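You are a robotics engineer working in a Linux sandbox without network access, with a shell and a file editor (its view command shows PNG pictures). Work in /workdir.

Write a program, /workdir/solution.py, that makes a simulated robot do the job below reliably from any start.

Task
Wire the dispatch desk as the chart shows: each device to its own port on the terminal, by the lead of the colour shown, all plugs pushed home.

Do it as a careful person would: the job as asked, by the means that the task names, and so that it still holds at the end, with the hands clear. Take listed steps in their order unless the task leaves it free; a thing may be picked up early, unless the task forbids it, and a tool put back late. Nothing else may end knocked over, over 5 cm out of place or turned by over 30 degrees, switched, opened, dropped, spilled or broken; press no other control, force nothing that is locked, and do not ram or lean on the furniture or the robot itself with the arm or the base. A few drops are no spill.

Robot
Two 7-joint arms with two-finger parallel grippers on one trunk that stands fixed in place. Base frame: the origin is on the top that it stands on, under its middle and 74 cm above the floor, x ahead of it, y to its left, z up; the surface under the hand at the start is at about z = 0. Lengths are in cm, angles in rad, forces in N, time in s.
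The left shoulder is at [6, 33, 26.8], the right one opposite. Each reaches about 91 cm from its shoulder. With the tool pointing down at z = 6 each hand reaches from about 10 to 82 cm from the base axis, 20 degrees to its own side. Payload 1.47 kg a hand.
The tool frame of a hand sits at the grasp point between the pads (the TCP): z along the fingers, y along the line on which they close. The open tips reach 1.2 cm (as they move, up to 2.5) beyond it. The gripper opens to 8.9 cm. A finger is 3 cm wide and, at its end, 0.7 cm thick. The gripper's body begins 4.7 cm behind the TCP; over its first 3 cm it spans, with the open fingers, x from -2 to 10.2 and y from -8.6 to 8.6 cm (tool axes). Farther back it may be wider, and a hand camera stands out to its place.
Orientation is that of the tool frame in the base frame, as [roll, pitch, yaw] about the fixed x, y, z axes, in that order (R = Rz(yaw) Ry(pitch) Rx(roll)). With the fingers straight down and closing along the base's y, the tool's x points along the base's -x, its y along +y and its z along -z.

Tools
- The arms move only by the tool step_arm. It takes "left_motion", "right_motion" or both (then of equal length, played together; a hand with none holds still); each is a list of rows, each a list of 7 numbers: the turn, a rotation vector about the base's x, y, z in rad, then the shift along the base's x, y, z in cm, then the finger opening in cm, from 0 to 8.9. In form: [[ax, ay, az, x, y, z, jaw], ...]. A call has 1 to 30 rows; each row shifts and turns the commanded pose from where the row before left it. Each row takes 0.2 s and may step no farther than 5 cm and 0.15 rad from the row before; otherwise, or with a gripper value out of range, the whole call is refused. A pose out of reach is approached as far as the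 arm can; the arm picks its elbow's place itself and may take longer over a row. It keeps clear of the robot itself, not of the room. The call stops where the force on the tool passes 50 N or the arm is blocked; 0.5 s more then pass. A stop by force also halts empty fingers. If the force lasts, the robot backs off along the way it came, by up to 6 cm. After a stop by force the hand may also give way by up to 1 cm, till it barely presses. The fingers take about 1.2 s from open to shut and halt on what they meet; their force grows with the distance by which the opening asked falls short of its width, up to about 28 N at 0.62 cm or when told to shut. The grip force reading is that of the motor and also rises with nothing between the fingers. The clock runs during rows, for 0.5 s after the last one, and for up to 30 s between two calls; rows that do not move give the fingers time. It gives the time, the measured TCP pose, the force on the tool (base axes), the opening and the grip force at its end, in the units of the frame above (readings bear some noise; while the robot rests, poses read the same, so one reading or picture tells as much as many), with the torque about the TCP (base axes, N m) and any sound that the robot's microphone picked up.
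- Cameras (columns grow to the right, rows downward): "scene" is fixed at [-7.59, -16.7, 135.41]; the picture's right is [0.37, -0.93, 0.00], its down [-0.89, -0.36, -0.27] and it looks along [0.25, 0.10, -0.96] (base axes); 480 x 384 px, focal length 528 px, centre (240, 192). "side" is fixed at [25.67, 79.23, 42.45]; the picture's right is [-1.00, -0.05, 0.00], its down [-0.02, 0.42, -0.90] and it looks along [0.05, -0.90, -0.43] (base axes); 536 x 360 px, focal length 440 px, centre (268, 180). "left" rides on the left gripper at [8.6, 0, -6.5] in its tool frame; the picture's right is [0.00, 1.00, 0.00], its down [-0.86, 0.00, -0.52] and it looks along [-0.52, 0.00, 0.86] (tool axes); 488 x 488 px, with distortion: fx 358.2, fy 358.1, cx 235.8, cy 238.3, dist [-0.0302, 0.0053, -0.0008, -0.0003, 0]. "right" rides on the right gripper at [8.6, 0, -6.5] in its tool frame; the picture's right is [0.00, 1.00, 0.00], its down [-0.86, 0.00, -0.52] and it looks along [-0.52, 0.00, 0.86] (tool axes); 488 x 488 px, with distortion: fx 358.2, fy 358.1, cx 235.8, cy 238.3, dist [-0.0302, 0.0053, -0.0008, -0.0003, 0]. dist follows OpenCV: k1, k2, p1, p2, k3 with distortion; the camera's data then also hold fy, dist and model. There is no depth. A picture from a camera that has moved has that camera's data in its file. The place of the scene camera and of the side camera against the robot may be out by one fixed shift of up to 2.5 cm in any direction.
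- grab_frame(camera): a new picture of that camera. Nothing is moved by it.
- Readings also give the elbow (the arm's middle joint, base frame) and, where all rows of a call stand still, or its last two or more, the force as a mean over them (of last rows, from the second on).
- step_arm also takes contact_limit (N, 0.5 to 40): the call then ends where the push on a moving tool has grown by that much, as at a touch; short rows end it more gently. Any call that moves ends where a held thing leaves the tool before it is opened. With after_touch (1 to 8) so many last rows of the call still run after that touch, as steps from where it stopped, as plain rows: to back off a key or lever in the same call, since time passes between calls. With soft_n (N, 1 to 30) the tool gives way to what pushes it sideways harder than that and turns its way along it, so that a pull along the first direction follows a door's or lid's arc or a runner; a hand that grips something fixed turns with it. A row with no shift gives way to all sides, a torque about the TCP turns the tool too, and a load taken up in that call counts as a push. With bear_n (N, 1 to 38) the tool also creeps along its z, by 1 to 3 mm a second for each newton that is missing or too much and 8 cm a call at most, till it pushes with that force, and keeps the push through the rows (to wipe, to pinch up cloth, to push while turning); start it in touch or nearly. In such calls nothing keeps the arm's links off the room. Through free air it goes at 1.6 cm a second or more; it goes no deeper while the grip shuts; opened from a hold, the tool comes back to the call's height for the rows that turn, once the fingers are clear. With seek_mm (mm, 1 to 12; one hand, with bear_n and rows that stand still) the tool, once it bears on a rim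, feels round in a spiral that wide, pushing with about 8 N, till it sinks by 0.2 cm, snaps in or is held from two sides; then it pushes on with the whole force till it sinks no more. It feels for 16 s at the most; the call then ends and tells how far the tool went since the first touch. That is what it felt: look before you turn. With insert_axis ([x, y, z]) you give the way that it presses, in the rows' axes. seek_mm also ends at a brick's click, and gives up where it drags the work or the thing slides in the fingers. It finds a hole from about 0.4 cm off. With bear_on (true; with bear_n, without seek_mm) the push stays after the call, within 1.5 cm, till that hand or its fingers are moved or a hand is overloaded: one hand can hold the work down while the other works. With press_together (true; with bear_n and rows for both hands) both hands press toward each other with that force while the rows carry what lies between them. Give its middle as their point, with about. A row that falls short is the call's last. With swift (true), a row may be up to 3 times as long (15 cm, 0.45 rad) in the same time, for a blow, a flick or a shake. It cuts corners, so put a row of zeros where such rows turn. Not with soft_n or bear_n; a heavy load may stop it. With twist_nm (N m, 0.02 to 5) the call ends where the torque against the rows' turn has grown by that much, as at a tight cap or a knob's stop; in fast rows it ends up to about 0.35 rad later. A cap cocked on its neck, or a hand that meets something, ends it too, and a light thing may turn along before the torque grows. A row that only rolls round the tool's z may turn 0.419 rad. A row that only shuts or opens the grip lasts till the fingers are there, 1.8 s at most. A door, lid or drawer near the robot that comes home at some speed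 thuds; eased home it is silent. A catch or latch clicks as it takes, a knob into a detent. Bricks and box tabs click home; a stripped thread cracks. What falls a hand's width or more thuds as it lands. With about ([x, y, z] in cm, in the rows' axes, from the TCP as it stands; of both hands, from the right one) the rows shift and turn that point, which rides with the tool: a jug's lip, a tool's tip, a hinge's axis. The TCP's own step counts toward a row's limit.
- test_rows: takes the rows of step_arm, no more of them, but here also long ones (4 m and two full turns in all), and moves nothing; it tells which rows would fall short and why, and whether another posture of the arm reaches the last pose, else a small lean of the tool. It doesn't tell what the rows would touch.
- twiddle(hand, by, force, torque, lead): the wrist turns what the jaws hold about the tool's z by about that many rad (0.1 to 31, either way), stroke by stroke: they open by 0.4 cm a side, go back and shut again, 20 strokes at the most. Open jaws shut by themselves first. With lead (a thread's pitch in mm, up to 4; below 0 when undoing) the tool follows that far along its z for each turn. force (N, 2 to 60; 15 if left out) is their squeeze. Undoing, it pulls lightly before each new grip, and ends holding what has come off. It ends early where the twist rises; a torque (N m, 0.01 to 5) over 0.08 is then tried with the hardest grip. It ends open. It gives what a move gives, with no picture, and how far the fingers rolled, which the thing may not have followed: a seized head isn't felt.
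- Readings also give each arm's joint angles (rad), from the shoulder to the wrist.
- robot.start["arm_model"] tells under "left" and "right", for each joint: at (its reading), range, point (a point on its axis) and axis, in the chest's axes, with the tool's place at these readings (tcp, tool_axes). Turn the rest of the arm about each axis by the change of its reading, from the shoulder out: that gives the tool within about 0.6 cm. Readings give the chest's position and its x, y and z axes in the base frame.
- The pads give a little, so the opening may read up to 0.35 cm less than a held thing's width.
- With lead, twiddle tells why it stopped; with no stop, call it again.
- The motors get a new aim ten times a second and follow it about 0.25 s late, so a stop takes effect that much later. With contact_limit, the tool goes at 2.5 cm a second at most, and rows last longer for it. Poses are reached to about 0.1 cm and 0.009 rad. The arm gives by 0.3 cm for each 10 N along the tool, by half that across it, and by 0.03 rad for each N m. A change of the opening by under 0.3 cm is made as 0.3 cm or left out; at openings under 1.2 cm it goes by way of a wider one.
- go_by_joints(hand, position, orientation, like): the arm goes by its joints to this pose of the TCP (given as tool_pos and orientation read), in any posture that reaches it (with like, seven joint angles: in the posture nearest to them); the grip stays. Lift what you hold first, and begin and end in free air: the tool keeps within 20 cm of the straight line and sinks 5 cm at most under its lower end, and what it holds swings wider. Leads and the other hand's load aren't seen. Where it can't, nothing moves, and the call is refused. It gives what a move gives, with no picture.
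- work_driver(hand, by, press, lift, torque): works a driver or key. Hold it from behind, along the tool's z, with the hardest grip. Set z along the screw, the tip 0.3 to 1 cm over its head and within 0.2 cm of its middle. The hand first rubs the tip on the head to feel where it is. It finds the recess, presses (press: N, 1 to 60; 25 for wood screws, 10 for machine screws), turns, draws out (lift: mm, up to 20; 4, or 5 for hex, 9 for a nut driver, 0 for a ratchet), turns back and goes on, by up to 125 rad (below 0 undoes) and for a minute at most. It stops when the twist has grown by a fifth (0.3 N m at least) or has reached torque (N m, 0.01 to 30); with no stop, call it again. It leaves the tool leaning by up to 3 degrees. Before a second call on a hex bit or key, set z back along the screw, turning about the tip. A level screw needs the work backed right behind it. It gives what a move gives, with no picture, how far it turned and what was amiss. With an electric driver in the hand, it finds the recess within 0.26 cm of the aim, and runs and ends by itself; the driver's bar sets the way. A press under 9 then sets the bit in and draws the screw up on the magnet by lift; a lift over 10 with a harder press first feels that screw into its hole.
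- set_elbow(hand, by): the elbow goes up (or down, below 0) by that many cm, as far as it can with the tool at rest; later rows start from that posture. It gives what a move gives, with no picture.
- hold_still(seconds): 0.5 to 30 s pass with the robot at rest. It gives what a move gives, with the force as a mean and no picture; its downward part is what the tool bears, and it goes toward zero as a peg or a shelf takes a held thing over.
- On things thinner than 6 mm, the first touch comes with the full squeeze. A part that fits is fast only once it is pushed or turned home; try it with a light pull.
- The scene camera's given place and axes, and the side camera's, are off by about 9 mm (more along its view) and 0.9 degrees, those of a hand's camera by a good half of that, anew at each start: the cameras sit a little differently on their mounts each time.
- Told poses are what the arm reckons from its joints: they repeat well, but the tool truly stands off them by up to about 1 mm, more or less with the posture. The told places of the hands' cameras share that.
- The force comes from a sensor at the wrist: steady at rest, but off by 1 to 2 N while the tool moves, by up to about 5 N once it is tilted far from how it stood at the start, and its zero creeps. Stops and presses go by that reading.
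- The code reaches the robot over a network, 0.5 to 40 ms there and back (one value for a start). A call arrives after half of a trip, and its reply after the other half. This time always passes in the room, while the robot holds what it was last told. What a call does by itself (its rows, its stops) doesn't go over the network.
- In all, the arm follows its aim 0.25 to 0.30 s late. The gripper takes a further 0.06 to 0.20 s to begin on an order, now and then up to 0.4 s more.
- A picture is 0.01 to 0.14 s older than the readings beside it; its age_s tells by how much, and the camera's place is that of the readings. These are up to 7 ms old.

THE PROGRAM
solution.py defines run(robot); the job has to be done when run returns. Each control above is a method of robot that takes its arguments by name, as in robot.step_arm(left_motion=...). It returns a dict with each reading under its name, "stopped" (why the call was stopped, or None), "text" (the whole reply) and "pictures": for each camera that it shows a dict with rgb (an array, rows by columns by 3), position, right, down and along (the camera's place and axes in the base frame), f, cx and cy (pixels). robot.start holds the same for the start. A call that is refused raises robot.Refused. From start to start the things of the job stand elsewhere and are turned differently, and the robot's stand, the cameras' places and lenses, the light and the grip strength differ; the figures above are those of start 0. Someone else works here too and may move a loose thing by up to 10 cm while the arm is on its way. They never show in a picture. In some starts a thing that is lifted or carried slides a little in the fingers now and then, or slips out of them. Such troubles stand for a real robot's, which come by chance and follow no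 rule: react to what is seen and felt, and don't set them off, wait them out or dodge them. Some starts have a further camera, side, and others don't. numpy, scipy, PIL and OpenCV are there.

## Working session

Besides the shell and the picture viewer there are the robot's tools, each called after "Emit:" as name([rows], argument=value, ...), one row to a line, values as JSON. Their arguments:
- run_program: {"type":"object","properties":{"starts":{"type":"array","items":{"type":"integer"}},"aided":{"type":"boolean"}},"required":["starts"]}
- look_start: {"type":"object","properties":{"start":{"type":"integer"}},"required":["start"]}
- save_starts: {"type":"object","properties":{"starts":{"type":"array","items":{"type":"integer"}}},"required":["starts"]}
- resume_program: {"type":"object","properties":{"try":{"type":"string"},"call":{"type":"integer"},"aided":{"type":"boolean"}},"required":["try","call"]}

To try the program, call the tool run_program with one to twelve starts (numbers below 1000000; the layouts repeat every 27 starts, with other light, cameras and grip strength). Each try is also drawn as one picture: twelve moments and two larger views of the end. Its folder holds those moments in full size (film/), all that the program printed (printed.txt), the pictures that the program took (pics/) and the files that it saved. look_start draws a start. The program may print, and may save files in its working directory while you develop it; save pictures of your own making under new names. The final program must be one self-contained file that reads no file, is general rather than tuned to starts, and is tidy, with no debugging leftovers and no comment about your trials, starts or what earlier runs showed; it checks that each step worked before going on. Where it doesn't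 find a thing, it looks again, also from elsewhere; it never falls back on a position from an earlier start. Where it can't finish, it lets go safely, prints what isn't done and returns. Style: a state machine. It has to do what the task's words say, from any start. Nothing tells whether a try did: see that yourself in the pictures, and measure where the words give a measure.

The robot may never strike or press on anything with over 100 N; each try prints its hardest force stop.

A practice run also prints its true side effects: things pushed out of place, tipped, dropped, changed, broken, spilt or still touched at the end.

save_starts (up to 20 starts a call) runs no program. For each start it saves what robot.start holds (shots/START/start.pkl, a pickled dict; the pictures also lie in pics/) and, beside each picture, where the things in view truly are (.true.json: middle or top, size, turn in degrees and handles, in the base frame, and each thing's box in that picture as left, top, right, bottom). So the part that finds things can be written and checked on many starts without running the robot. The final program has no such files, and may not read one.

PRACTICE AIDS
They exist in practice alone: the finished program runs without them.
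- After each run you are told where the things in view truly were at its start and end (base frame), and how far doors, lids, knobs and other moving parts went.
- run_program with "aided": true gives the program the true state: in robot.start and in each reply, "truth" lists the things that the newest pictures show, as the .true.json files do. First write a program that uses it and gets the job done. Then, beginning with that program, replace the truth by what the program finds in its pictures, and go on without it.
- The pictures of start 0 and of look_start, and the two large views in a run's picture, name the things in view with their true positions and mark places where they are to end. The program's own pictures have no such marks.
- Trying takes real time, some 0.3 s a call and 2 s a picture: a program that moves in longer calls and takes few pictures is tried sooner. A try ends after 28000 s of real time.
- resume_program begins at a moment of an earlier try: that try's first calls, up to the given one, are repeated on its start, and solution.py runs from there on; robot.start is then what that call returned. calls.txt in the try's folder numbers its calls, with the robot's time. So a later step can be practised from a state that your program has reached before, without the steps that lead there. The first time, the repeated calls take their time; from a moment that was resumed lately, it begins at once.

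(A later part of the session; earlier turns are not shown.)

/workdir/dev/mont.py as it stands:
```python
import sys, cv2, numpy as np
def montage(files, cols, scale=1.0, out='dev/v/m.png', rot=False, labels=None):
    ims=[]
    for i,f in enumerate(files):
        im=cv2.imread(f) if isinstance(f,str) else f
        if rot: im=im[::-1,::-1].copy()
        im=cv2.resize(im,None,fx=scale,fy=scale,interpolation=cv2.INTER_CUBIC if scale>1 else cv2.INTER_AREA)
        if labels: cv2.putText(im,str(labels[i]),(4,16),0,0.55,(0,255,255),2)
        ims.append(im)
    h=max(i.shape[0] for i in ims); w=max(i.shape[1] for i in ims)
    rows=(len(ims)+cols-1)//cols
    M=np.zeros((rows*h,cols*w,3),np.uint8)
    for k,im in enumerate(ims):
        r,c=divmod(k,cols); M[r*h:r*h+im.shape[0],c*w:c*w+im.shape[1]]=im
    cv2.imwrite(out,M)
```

View /workdir/dev/v/a.png

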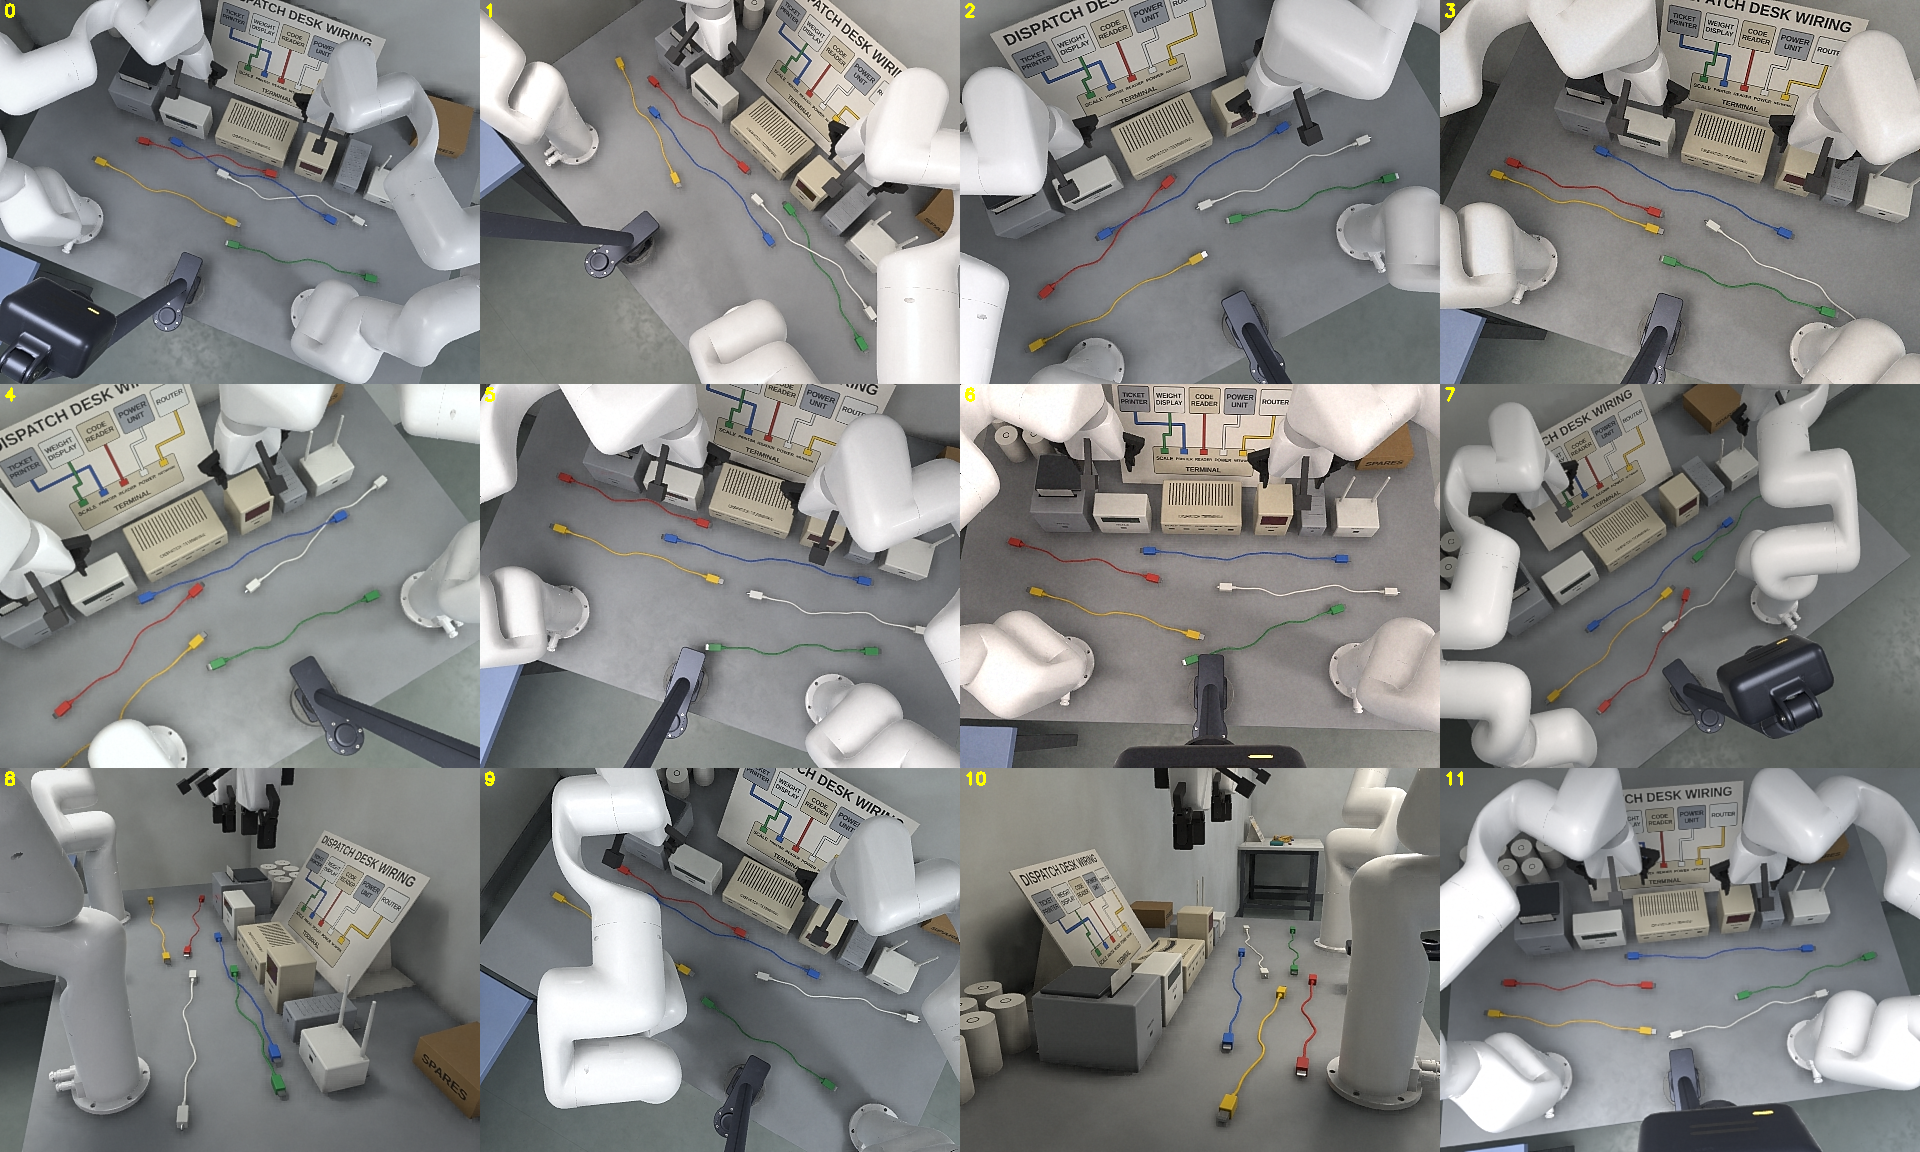

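View /workdir/dev/v/c.png

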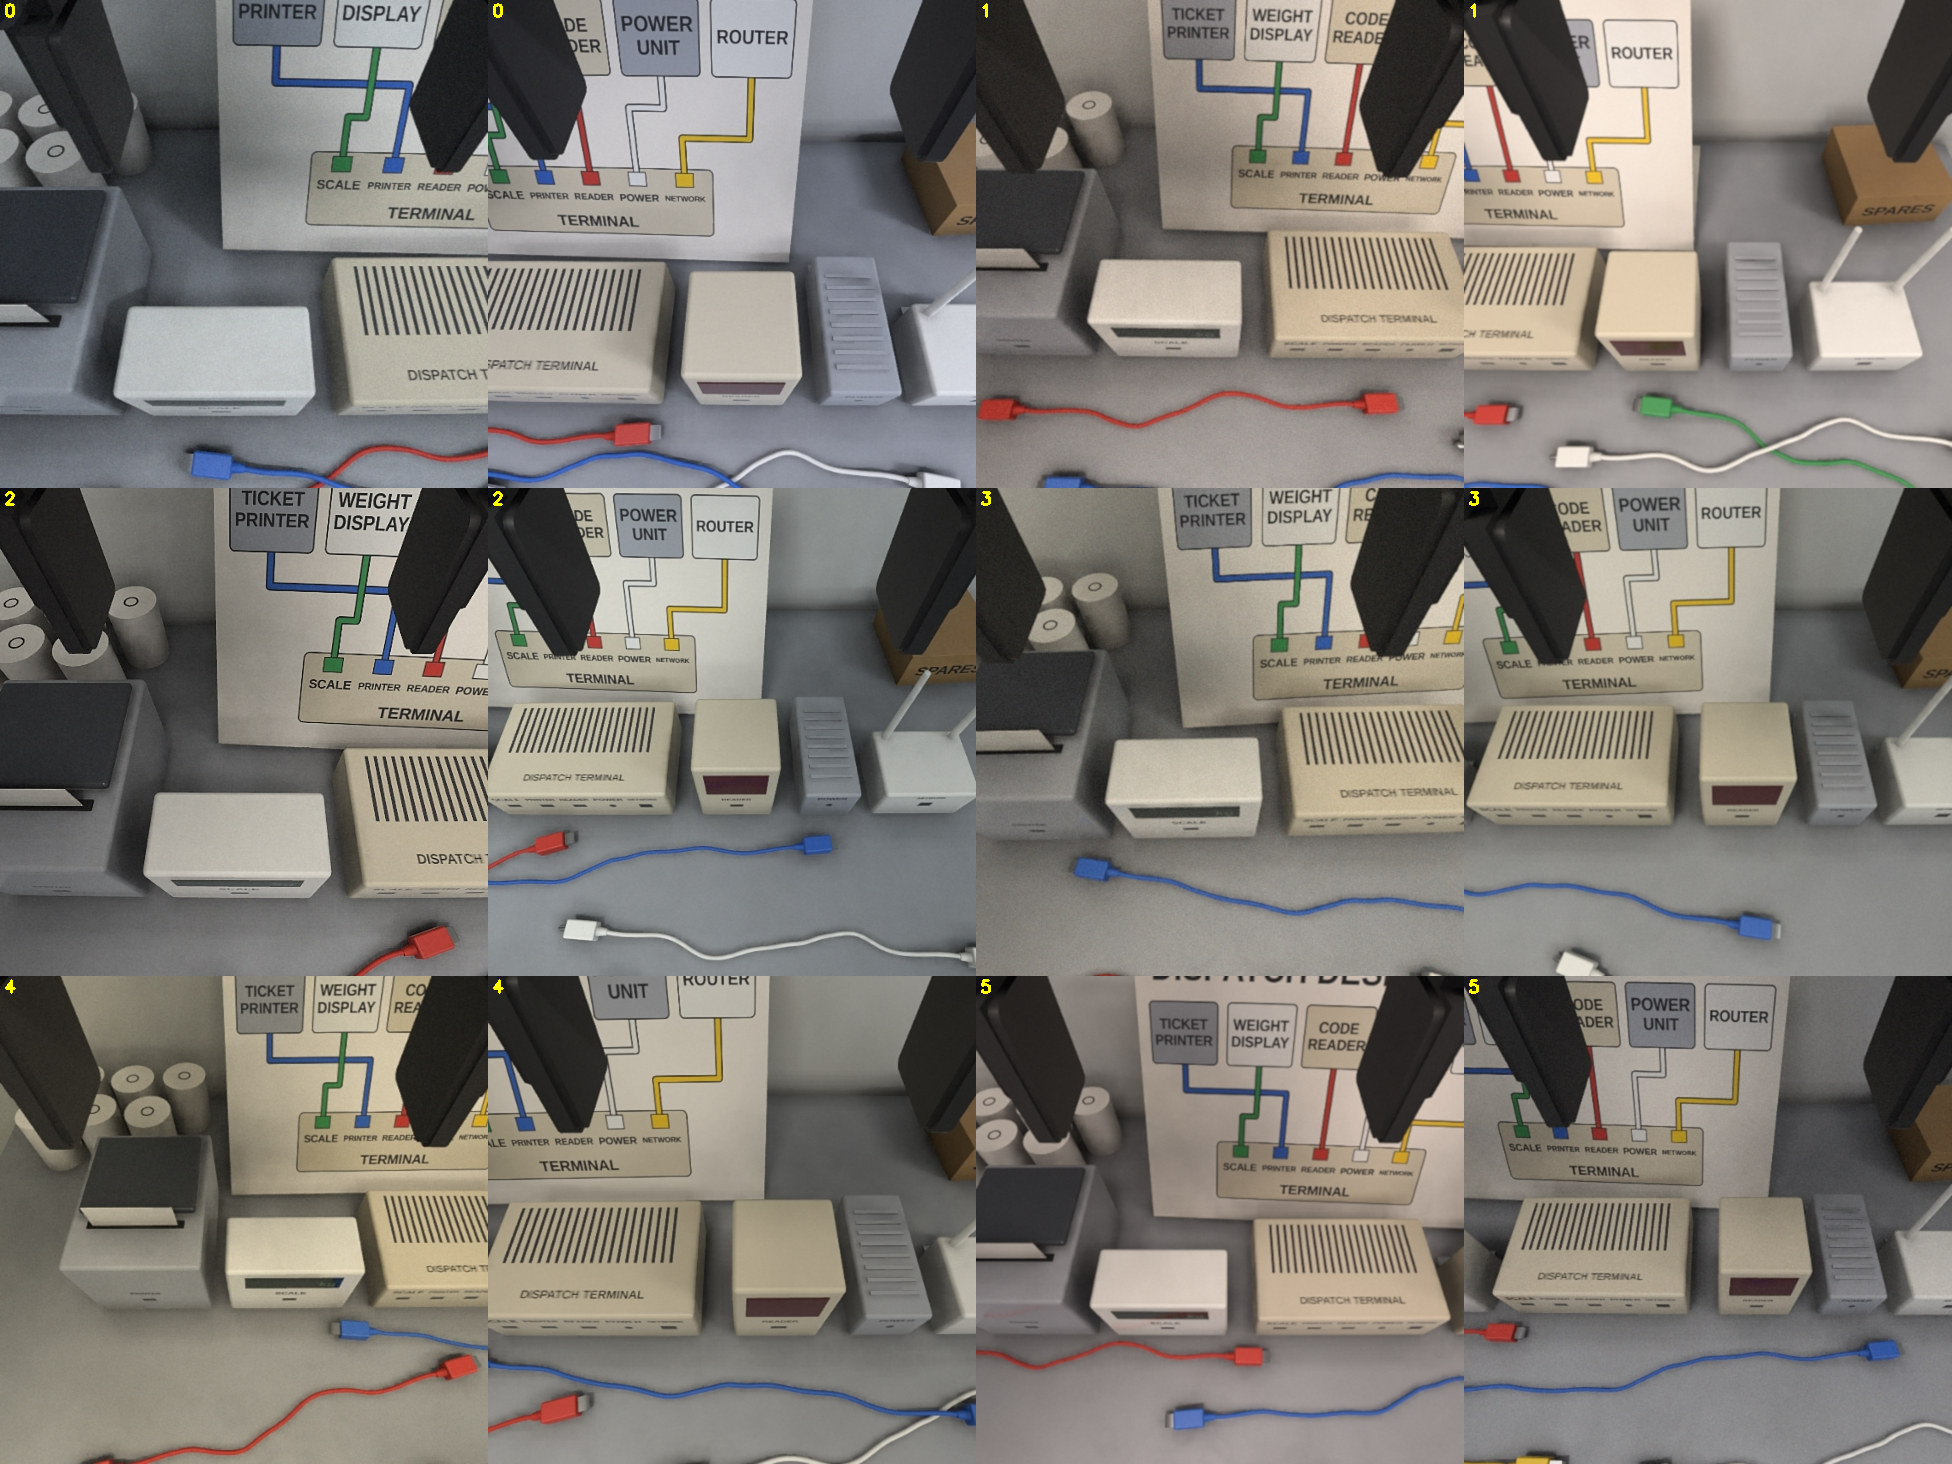

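```bash
cd /workdir; python3 -c "
import sys; sys.path.insert(0,'dev')
from mont import *
montage([f'shots/{i}/pics/000_scene.png' for i in range(12,27)],4,1.0,'dev/v/a.png',labels=range(12,27))
montage([f'shots/{i}/pics/000_{c}.png' for i in range(6,27) for c in ('left','right')],8,0.5,'dev/v/c.png',rot=True,labels=[6+i//2 for i in range(42)])
"
python3 - <<'E'
import json,pickle,glob
for s in range(27):
    d=pickle.load(open(f'/workdir/shots/{s}/start.pkl','rb'))
    th={}
    for f in glob.glob(f'/workdir/shots/{s}/pics/*.true.json'):
        for t in json.load(open(f))['things']:
            th[(t['name'],tuple(t['centre']))]=t
    print(s,d['left_tool_pos'],d['right_tool_pos'],d['left_orientation'],d['chest position'], list(d['pictures']), d['pictures']['left']['f'],d['pictures']['left']['rgb'].shape, d['arm_model']['left']['point'][0], d['arm_model']['right']['point'][0])
    print('   ',' '.join(f"{k[0].split()[0][:3]}({k[1][0]},{k[1][1]},{k[1][2]};{t.get('yaw')})" for k,t in sorted(th.items()) if 'lead' not in k[0]))
E
```

```text
0 [44.1, 14.0, 26.64] [42.28, -18.83, 30.59] [-3.141, 0.0, -3.141] [-0.0, 0.0, 26.79] ['scene', 'right', 'left', 'side'] 358.2 (488, 488, 3) [6.0, 33.0, 0.0] [6.0, -33.0, 0.0]
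    blu(30.3,-28.5,0.8;171.0) blu(35.4,17.7,0.8;-6.0) gre(14.7,-7.3,0.8;8.0) gre(19.5,-42.9,0.8;-172.0) red(32.4,26.0,0.8;6.0) red(36.4,-9.5,0.8;-175.0) whi(31.5,2.5,0.8;-6.0) whi(32.6,-35.4,0.8;170.0) wir(64.2,-3.5,13.3;-92.0) yel(20.2,-4.6,0.8;176.0) yel(22.7,34.6,0.8;-4.0)
1 [37.12, 12.5, 31.45] [38.98, -24.86, 33.35] [3.142, 0.0, -3.14] [0.0, -0.01, 26.8] ['scene', 'right', 'left', 'side'] 358.2 (488, 488, 3) [6.0, 33.0, 0.0] [6.0, -33.0, 0.0]
    blu(25.9,-20.9,0.8;172.0) blu(27.5,25.6,0.8;0.0) gre(24.6,-53.1,0.8;166.0) gre(35.3,-18.9,0.8;-6.0) red(33.6,33.3,0.8;1.0) red(34.5,-2.6,0.8;-179.0) whi(31.0,-11.5,0.8;1.0) whi(31.3,-49.9,0.8;168.0) wir(64.0,-1.1,13.3;-91.0) yel(19.1,7.0,0.8;163.0) yel(30.4,44.6,0.8;-17.0)
2 [43.39, 15.98, 28.02] [34.11, -19.26, 33.97] [3.142, -0.002, 3.138] [0.01, 0.02, 26.81] ['scene', 'right', 'left', 'side'] 358.2 (488, 488, 3) [6.0, 33.0, 0.0] [6.0, -33.0, 0.0]
    blu(31.2,19.0,0.8;5.0) blu(35.3,-27.7,0.8;-175.0) gre(14.1,-43.8,0.8;169.0) gre(21.3,-8.6,0.8;-11.0) red(25.4,35.9,0.8;16.0) red(35.5,1.4,0.8;-164.0) whi(24.5,-42.7,0.8;176.0) whi(27.1,-3.9,0.8;-4.0) wir(63.2,-1.6,13.3;-93.0) yel(15.9,42.4,0.8;2.0) yel(17.2,3.1,0.8;-178.0)
3 [36.52, 14.18, 30.94] [35.47, -16.63, 31.94] [-3.14, 0.0, -3.14] [0.01, 0.0, 26.8] ['scene', 'right', 'left', 'side'] 358.2 (488, 488, 3) [6.0, 33.0, 0.0] [6.0, -33.0, 0.0]
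    blu(29.1,-19.9,0.8;172.0) blu(35.9,26.5,0.8;-8.0) gre(14.7,-32.7,0.8;179.0) gre(15.3,3.0,0.8;-1.0) red(25.2,9.9,0.8;177.0) red(26.9,45.7,0.8;-3.0) whi(13.9,-41.1,0.8;155.0) whi(25.9,-4.0,0.8;-18.0) wir(62.8,-1.8,13.3;-87.0) yel(21.3,8.9,0.8;177.0) yel(23.0,48.2,0.8;-2.0)
4 [34.49, 30.88, 33.29] [38.73, -5.94, 29.71] [3.142, 0.0, -3.142] [0.0, -0.0, 26.8] ['scene', 'right', 'left', 'side'] 358.2 (488, 488, 3) [6.0, 33.0, 0.0] [6.0, -33.0, 0.0]
    blu(31.9,-26.7,0.8;178.0) blu(36.4,20.0,0.8;-4.0) gre(12.7,-22.4,0.8;174.0) gre(16.3,13.4,0.8;-6.0) red(23.6,44.8,0.8;14.0) red(32.5,10.1,0.8;-166.0) whi(27.3,-1.4,0.8;11.0) whi(34.7,-39.6,0.8;-169.0) wir(64.3,12.7,13.3;-89.0) yel(12.6,53.1,0.8;15.0) yel(22.5,15.0,0.8;-165.0)
5 [37.61, 10.87, 34.65] [36.09, -15.2, 33.64] [-3.142, 0.0, 3.14] [0.03, 0.02, 26.79] ['scene', 'right', 'left', 'side'] 358.2 (488, 488, 3) [6.0, 33.0, 0.0] [6.0, -33.0, 0.0]
    blu(30.6,14.5,0.8;5.0) blu(35.0,-32.2,0.8;-175.0) gre(9.3,-3.7,0.8;17.0) gre(19.7,-38.1,0.8;-163.0) red(36.6,8.5,0.8;179.0) red(37.0,44.4,0.8;-1.0) whi(23.9,-9.0,0.8;6.0) whi(27.9,-47.8,0.8;-174.0) wir(63.5,-0.7,13.3;-93.0) yel(24.4,1.7,0.8;180.0) yel(24.5,41.0,0.8;0.0)
6 [41.01, 21.39, 29.2] [36.58, -14.09, 31.6] [3.14, -0.002, -3.141] [-0.0, -0.0, 26.79] ['scene', 'right', 'left', 'side'] 358.2 (488, 488, 3) [6.0, 33.0, 0.0] [6.0, -33.0, 0.0]
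    blu(32.9,-31.2,0.8;179.0) blu(34.0,15.6,0.8;-1.0) gre(7.6,4.3,0.8;21.0) gre(20.1,-29.3,0.8;-159.0) red(27.0,14.5,0.8;166.0) red(35.6,49.3,0.8;-14.0) whi(24.7,-42.1,0.8;180.0) whi(25.1,-3.2,0.8;0.0) wir(62.4,2.7,13.3;-91.0) yel(13.3,4.1,0.8;166.0) yel(22.9,42.2,0.8;-14.0)
7 [46.24, 2.44, 36.12] [37.33, -48.12, 33.01] [-3.142, 0.0, 3.142] [-0.01, 0.0, 26.8] ['scene', 'right', 'left', 'side'] 358.2 (488, 488, 3) [6.0, 33.0, 0.0] [6.0, -33.0, 0.0]
    blu(29.1,9.4,0.8;3.0) blu(31.6,-37.4,0.8;-177.0) gre(28.4,-24.5,0.8;9.0) gre(34.0,-60.0,0.8;-171.0) red(10.2,18.5,0.8;11.0) red(21.3,-15.1,0.9;-141.0) whi(17.1,-6.2,0.8;3.0) whi(19.0,-45.1,0.8;-177.0) wir(63.5,-13.7,13.3;-91.0) yel(19.9,27.4,0.8;7.0) yel(24.9,-11.5,0.8;-173.0)
8 [36.92, 13.03, 31.47] [36.25, -14.81, 35.17] [3.14, -0.002, -3.14] [-0.0, -0.0, 26.81] ['scene', 'right', 'left', 'side'] 358.2 (488, 488, 3) [6.0, 33.0, 0.0] [6.0, -33.0, 0.0]
    blu(34.5,-34.1,0.8;174.0) blu(35.0,12.6,0.8;-2.0) gre(32.5,-41.1,0.8;177.0) gre(34.7,-5.4,0.8;-8.0) red(25.4,7.0,0.8;163.0) red(36.0,41.3,0.8;-17.0) whi(16.4,-43.2,0.8;168.0) whi(24.7,-5.2,0.8;-12.0) wir(63.8,-0.7,13.3;-87.0) yel(19.3,44.1,0.8;1.0) yel(19.7,4.9,0.8;-179.0)
9 [33.38, 40.74, 34.8] [38.96, 4.11, 32.24] [3.141, 0.0, 3.141] [0.01, 0.0, 26.79] ['scene', 'right', 'left', 'side'] 358.2 (488, 488, 3) [6.0, 33.0, 0.0] [6.0, -33.0, 0.0]
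    blu(30.5,44.3,0.8;3.0) blu(33.1,-2.5,0.8;-177.0) gre(10.2,-18.1,0.8;175.0) gre(13.4,17.7,0.8;-5.0) red(33.7,19.3,0.8;-179.0) red(33.7,55.2,0.8;0.0) whi(26.2,8.6,0.8;13.0) whi(34.9,-29.4,0.8;-167.0) wir(62.8,16.3,13.3;-94.0) yel(17.9,27.1,0.8;179.0) yel(18.7,66.3,0.8;-1.0)
10 [36.42, 14.44, 31.61] [35.93, -15.52, 34.85] [-3.141, 0.0, -3.139] [0.0, -0.01, 26.8] ['scene', 'right', 'left', 'side'] 358.2 (488, 488, 3) [6.0, 33.0, 0.0] [6.0, -33.0, 0.0]
    blu(27.5,26.9,0.8;4.0) blu(30.9,-19.9,0.8;-176.0) gre(17.4,-9.4,0.8;1.0) gre(18.2,-45.3,0.8;-179.0) red(13.3,-3.8,0.8;176.0) red(15.7,32.1,0.8;-4.0) whi(24.0,-5.7,0.8;12.0) whi(32.4,-43.7,0.8;-168.0) wir(62.9,0.6,13.3;-85.0) yel(19.7,4.7,0.8;172.0) yel(25.0,43.6,0.8;-8.0)
11 [38.2, 8.58, 34.86] [34.97, -17.61, 32.72] [3.142, 0.0, -3.142] [0.01, -0.02, 26.8] ['scene', 'right', 'left', 'side'] 358.2 (488, 488, 3) [6.0, 33.0, 0.0] [6.0, -33.0, 0.0]
    blu(31.7,-37.6,0.8;176.0) blu(35.3,9.2,0.8;-4.0) gre(20.8,-18.2,0.8;11.0) gre(27.3,-53.5,0.8;-169.0) red(26.6,6.5,0.8;172.0) red(31.6,42.0,0.8;-8.0) whi(12.7,0.3,0.8;9.0) whi(18.7,-38.2,0.8;-171.0) wir(62.5,-1.8,13.3;-92.0) yel(14.6,7.7,0.8;166.0) yel(23.8,45.9,0.8;-14.0)
12 [37.52, 11.15, 29.57] [36.26, -14.75, 35.57] [-3.142, -0.002, -3.14] [0.0, 0.01, 26.8] ['scene', 'right', 'left', 'side'] 358.2 (488, 488, 3) [6.0, 33.0, 0.0] [6.0, -33.0, 0.0]
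    blu(32.3,15.9,0.8;1.0) blu(32.9,-31.0,0.8;-179.0) gre(16.5,-2.2,0.8;7.0) gre(20.7,-37.9,0.8;-173.0) red(14.2,28.4,0.8;10.0) red(20.7,-6.9,0.8;-170.0) whi(27.8,-44.3,0.8;171.0) whi(33.9,-5.9,0.8;-9.0) wir(64.0,-4.7,13.3;-87.0) yel(19.6,6.1,0.8;170.0) yel(26.1,44.9,0.8;-10.0)
13 [37.21, 12.36, 34.88] [34.7, -18.37, 33.03] [-3.142, 0.0, -3.142] [0.01, -0.01, 26.78] ['scene', 'right', 'left', 'side'] 358.2 (488, 488, 3) [6.0, 33.0, 0.0] [6.0, -33.0, 0.0]
    blu(31.4,31.0,0.8;3.0) blu(33.8,-15.5,0.8;-176.0) gre(14.0,-44.9,0.8;169.0) gre(21.1,-9.8,0.8;-11.0) red(24.5,9.3,0.8;174.0) red(28.1,44.9,0.8;-7.0) whi(31.7,2.7,0.8;3.0) whi(33.9,-36.2,0.8;-177.0) wir(62.9,-1.6,13.3;-92.0) yel(23.2,48.9,0.8;7.0) yel(34.7,11.6,0.8;-159.0)
14 [37.87, 10.03, 30.65] [42.87, -17.44, 28.5] [3.142, 0.0, -3.14] [0.01, -0.01, 26.79] ['scene', 'right', 'left', 'side'] 358.2 (488, 488, 3) [6.0, 33.0, 0.0] [6.0, -33.0, 0.0]
    blu(30.7,12.3,0.8;7.0) blu(36.1,-34.3,0.8;-173.0) gre(10.9,-6.8,0.8;16.0) gre(20.7,-41.4,0.8;-164.0) red(25.4,35.7,0.8;14.0) red(34.1,0.9,0.8;-166.0) whi(15.5,3.1,0.8;20.0) whi(28.6,-33.5,0.8;-160.0) wir(64.5,-3.6,13.3;-89.0) yel(15.6,36.2,0.8;9.0) yel(21.5,-2.6,0.8;-171.0)
15 [31.88, 3.08, 37.14] [41.24, -26.97, 31.8] [-3.142, 0.0, -3.14] [0.01, 0.0, 26.8] ['scene', 'right', 'left', 'side'] 358.2 (488, 488, 3) [6.0, 33.0, 0.0] [6.0, -33.0, 0.0]
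    blu(30.7,17.7,0.8;1.0) blu(31.5,-29.2,0.8;-179.0) gre(11.5,-7.8,0.8;16.0) gre(21.3,-42.3,0.8;-166.0) red(16.5,25.0,0.8;1.0) red(17.0,-10.9,0.8;-179.0) whi(15.7,-44.3,0.8;163.0) whi(26.8,-7.0,0.8;-17.0) wir(62.9,-5.9,13.3;-88.0) yel(26.9,43.5,0.8;9.0) yel(33.4,4.7,0.8;-171.0)
16 [38.02, 9.53, 30.38] [35.4, -16.74, 33.99] [3.142, 0.0, -3.141] [0.01, -0.01, 26.79] ['scene', 'right', 'left', 'side'] 358.2 (488, 488, 3) [6.0, 33.0, 0.0] [6.0, -33.0, 0.0]
    blu(29.7,-25.9,0.8;172.0) blu(35.9,20.6,0.8;-8.0) gre(10.2,1.4,0.8;19.0) gre(21.7,-32.6,0.8;-161.0) red(32.8,8.5,1.0;167.0) red(41.6,43.4,0.8;-14.0) whi(35.6,-40.2,0.8;179.0) whi(36.1,-1.3,0.8;-1.0) wir(62.8,-1.2,13.3;-87.0) yel(23.2,-5.4,0.8;162.0) yel(35.1,32.0,0.8;-18.0)
17 [38.1, 9.08, 33.4] [40.74, -22.04, 32.14] [-3.141, 0.0, 3.141] [-0.0, -0.0, 26.81] ['scene', 'right', 'left', 'side'] 358.2 (488, 488, 3) [6.0, 33.0, 0.0] [6.0, -33.0, 0.0]
    blu(28.6,-29.3,0.8;176.0) blu(32.1,17.4,0.8;-4.0) gre(29.5,-54.7,0.8;173.0) gre(34.1,-19.1,0.8;-7.0) red(32.6,33.9,0.8;1.0) red(33.5,-1.9,0.8;-179.0) whi(14.9,-36.5,0.8;162.0) whi(27.0,0.5,0.8;-18.0) wir(62.8,-3.0,13.3;-90.0) yel(17.9,-6.4,0.8;174.0) yel(22.0,32.7,0.8;-6.0)
18 [37.98, 9.56, 34.89] [40.02, -23.23, 27.68] [-3.141, 0.0, -3.14] [-0.02, 0.0, 26.81] ['scene', 'right', 'left', 'side'] 358.2 (488, 488, 3) [6.0, 33.0, 0.0] [6.0, -33.0, 0.0]
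    blu(26.7,-24.7,0.8;178.0) blu(28.7,22.0,0.8;-2.0) gre(14.7,-6.8,0.8;9.0) gre(20.3,-42.3,0.8;-171.0) red(23.3,26.5,0.8;4.0) red(33.9,-7.0,0.8;-164.0) whi(24.0,1.4,0.8;14.0) whi(31.3,-36.5,0.8;-176.0) wir(62.9,-3.5,13.3;-91.0) yel(23.1,48.4,0.8;14.0) yel(32.8,10.3,0.8;-166.0)
19 [37.81, 10.08, 35.09] [43.53, -25.97, 32.92] [3.14, -0.002, -3.14] [0.01, -0.01, 26.81] ['scene', 'right', 'left', 'side'] 358.2 (488, 488, 3) [6.0, 33.0, 0.0] [6.0, -33.0, 0.0]
    blu(28.7,-36.4,0.8;176.0) blu(32.0,10.4,0.8;-4.0) gre(12.1,-0.8,0.8;13.0) gre(20.0,-35.8,0.8;-167.0) red(24.2,11.1,0.8;168.0) red(31.7,46.2,0.8;-12.0) whi(22.8,-7.9,0.8;17.0) whi(24.7,-46.4,0.8;173.0) wir(63.2,-0.6,13.3;-91.0) yel(16.1,3.3,0.8;178.0) yel(17.4,42.6,0.8;-2.0)
20 [51.32, 2.29, 29.32] [40.43, -49.64, 29.84] [3.142, 0.0, 3.14] [0.01, 0.02, 26.79] ['scene', 'right', 'left', 'side'] 358.2 (488, 488, 3) [6.0, 33.0, 0.0] [6.0, -33.0, 0.0]
    blu(36.0,-42.4,0.8;180.0) blu(36.0,4.5,0.8;0.0) gre(20.4,-26.7,0.8;19.0) gre(32.0,-60.7,0.8;-161.0) red(30.0,16.8,0.8;9.0) red(33.6,-18.9,0.8;-179.0) whi(26.2,-24.5,0.8;20.0) whi(39.5,-61.1,0.8;-160.0) wir(63.9,-13.2,13.3;-91.0) yel(10.2,22.0,0.8;6.0) yel(14.3,-17.0,0.8;-174.0)
21 [42.67, 17.96, 26.85] [42.68, -17.94, 30.36] [3.142, 0.0, -3.14] [0.01, 0.01, 26.78] ['scene', 'right', 'left', 'side'] 358.2 (488, 488, 3) [6.0, 33.0, 0.0] [6.0, -33.0, 0.0]
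    blu(30.2,36.6,0.8;2.0) blu(35.1,-9.8,0.9;-158.0) gre(31.2,-34.1,0.8;177.0) gre(33.4,1.8,0.8;-2.0) red(25.8,50.5,0.8;15.0) red(34.9,15.9,0.8;-165.0) whi(16.4,-42.0,0.8;167.0) whi(25.2,-4.0,0.8;-13.0) wir(63.8,3.7,13.3;-90.0) yel(16.7,6.3,0.8;175.0) yel(19.8,45.4,0.8;-5.0)
22 [39.66, 50.4, 33.64] [45.76, 6.63, 27.38] [-3.14, 0.004, -3.136] [0.0, -0.01, 26.79] ['scene', 'right', 'left', 'side'] 358.2 (488, 488, 3) [6.0, 33.0, 0.0] [6.0, -33.0, 0.0]
    blu(35.1,-1.2,0.8;179.0) blu(35.8,45.7,0.8;-1.0) gre(8.2,-19.1,0.8;170.0) gre(14.6,16.2,0.8;-10.0) red(16.5,28.2,0.8;159.0) red(29.4,61.7,0.8;-22.0) whi(24.6,13.7,0.8;1.0) whi(25.3,-25.3,0.8;-179.0) wir(63.9,17.5,13.3;-89.0) yel(25.8,71.0,0.8;10.0) yel(32.6,32.3,0.8;-170.0)
23 [36.06, 15.14, 32.82] [44.88, -20.1, 27.12] [-3.14, -0.002, -3.141] [0.01, 0.01, 26.8] ['scene', 'right', 'left', 'side'] 358.2 (488, 488, 3) [6.0, 33.0, 0.0] [6.0, -33.0, 0.0]
    blu(29.3,-35.0,0.8;176.0) blu(29.9,11.5,0.8;2.0) gre(33.0,1.2,0.8;5.0) gre(37.5,-34.4,0.8;-169.0) red(24.1,11.2,0.8;168.0) red(31.3,46.4,0.8;-12.0) whi(27.6,-9.4,0.8;4.0) whi(36.1,-46.7,0.8;-170.0) wir(62.9,-0.6,13.3;-85.0) yel(14.6,38.4,0.8;14.0) yel(24.0,0.2,0.8;-166.0)
24 [42.98, 17.26, 30.3] [41.21, -21.05, 31.92] [-3.141, 0.0, -3.14] [-0.01, -0.0, 26.79] ['scene', 'right', 'left', 'side'] 358.2 (488, 488, 3) [6.0, 33.0, 0.0] [6.0, -33.0, 0.0]
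    blu(30.4,23.5,0.8;5.0) blu(34.7,-23.2,0.8;-175.0) gre(16.1,-32.5,0.8;179.0) gre(16.6,3.4,0.8;-1.0) red(21.1,-4.1,0.8;177.0) red(23.0,31.7,0.8;-3.0) whi(27.1,-1.2,0.8;10.0) whi(33.6,-39.6,0.8;-170.0) wir(63.3,-3.0,13.3;-94.0) yel(21.8,2.8,0.8;172.0) yel(27.3,41.7,0.8;-8.0)
25 [37.73, 10.56, 32.46] [34.48, -18.62, 34.97] [3.141, 0.0, -3.142] [-0.0, 0.01, 26.79] ['scene', 'right', 'left', 'side'] 358.2 (488, 488, 3) [6.0, 33.0, 0.0] [6.0, -33.0, 0.0]
    blu(34.3,-27.8,0.8;179.0) blu(34.9,19.1,0.8;-1.0) gre(12.0,-7.5,0.8;7.0) gre(16.7,-43.1,0.8;-173.0) red(17.5,-9.4,0.8;170.0) red(23.7,25.9,0.8;-10.0) whi(22.1,-4.9,0.8;13.0) whi(30.7,-42.9,0.8;-167.0) wir(64.4,-1.5,13.3;-89.0) yel(27.1,-0.5,0.8;167.0) yel(35.6,37.8,0.8;-13.0)
26 [50.59, -3.73, 27.91] [21.9, -69.75, 27.77] [-3.142, 0.0, 3.141] [0.0, 0.01, 26.82] ['scene', 'right', 'left', 'side'] 358.2 (488, 488, 3) [6.0, 33.0, 0.0] [6.0, -33.0, 0.0]
    blu(32.9,0.9,0.8;-4.0) blu(34.5,-45.6,0.8;-167.0) gre(21.5,-19.1,0.8;16.0) gre(31.5,-53.8,0.8;-158.0) red(33.1,24.0,0.8;0.0) red(33.3,-11.8,0.8;-180.0) whi(15.6,-9.5,0.8;14.0) whi(25.0,-47.3,0.8;-166.0) wir(63.6,-11.1,13.3;-91.0) yel(7.5,-17.5,0.8;173.0) yel(12.4,21.5,0.8;-7.0)
```

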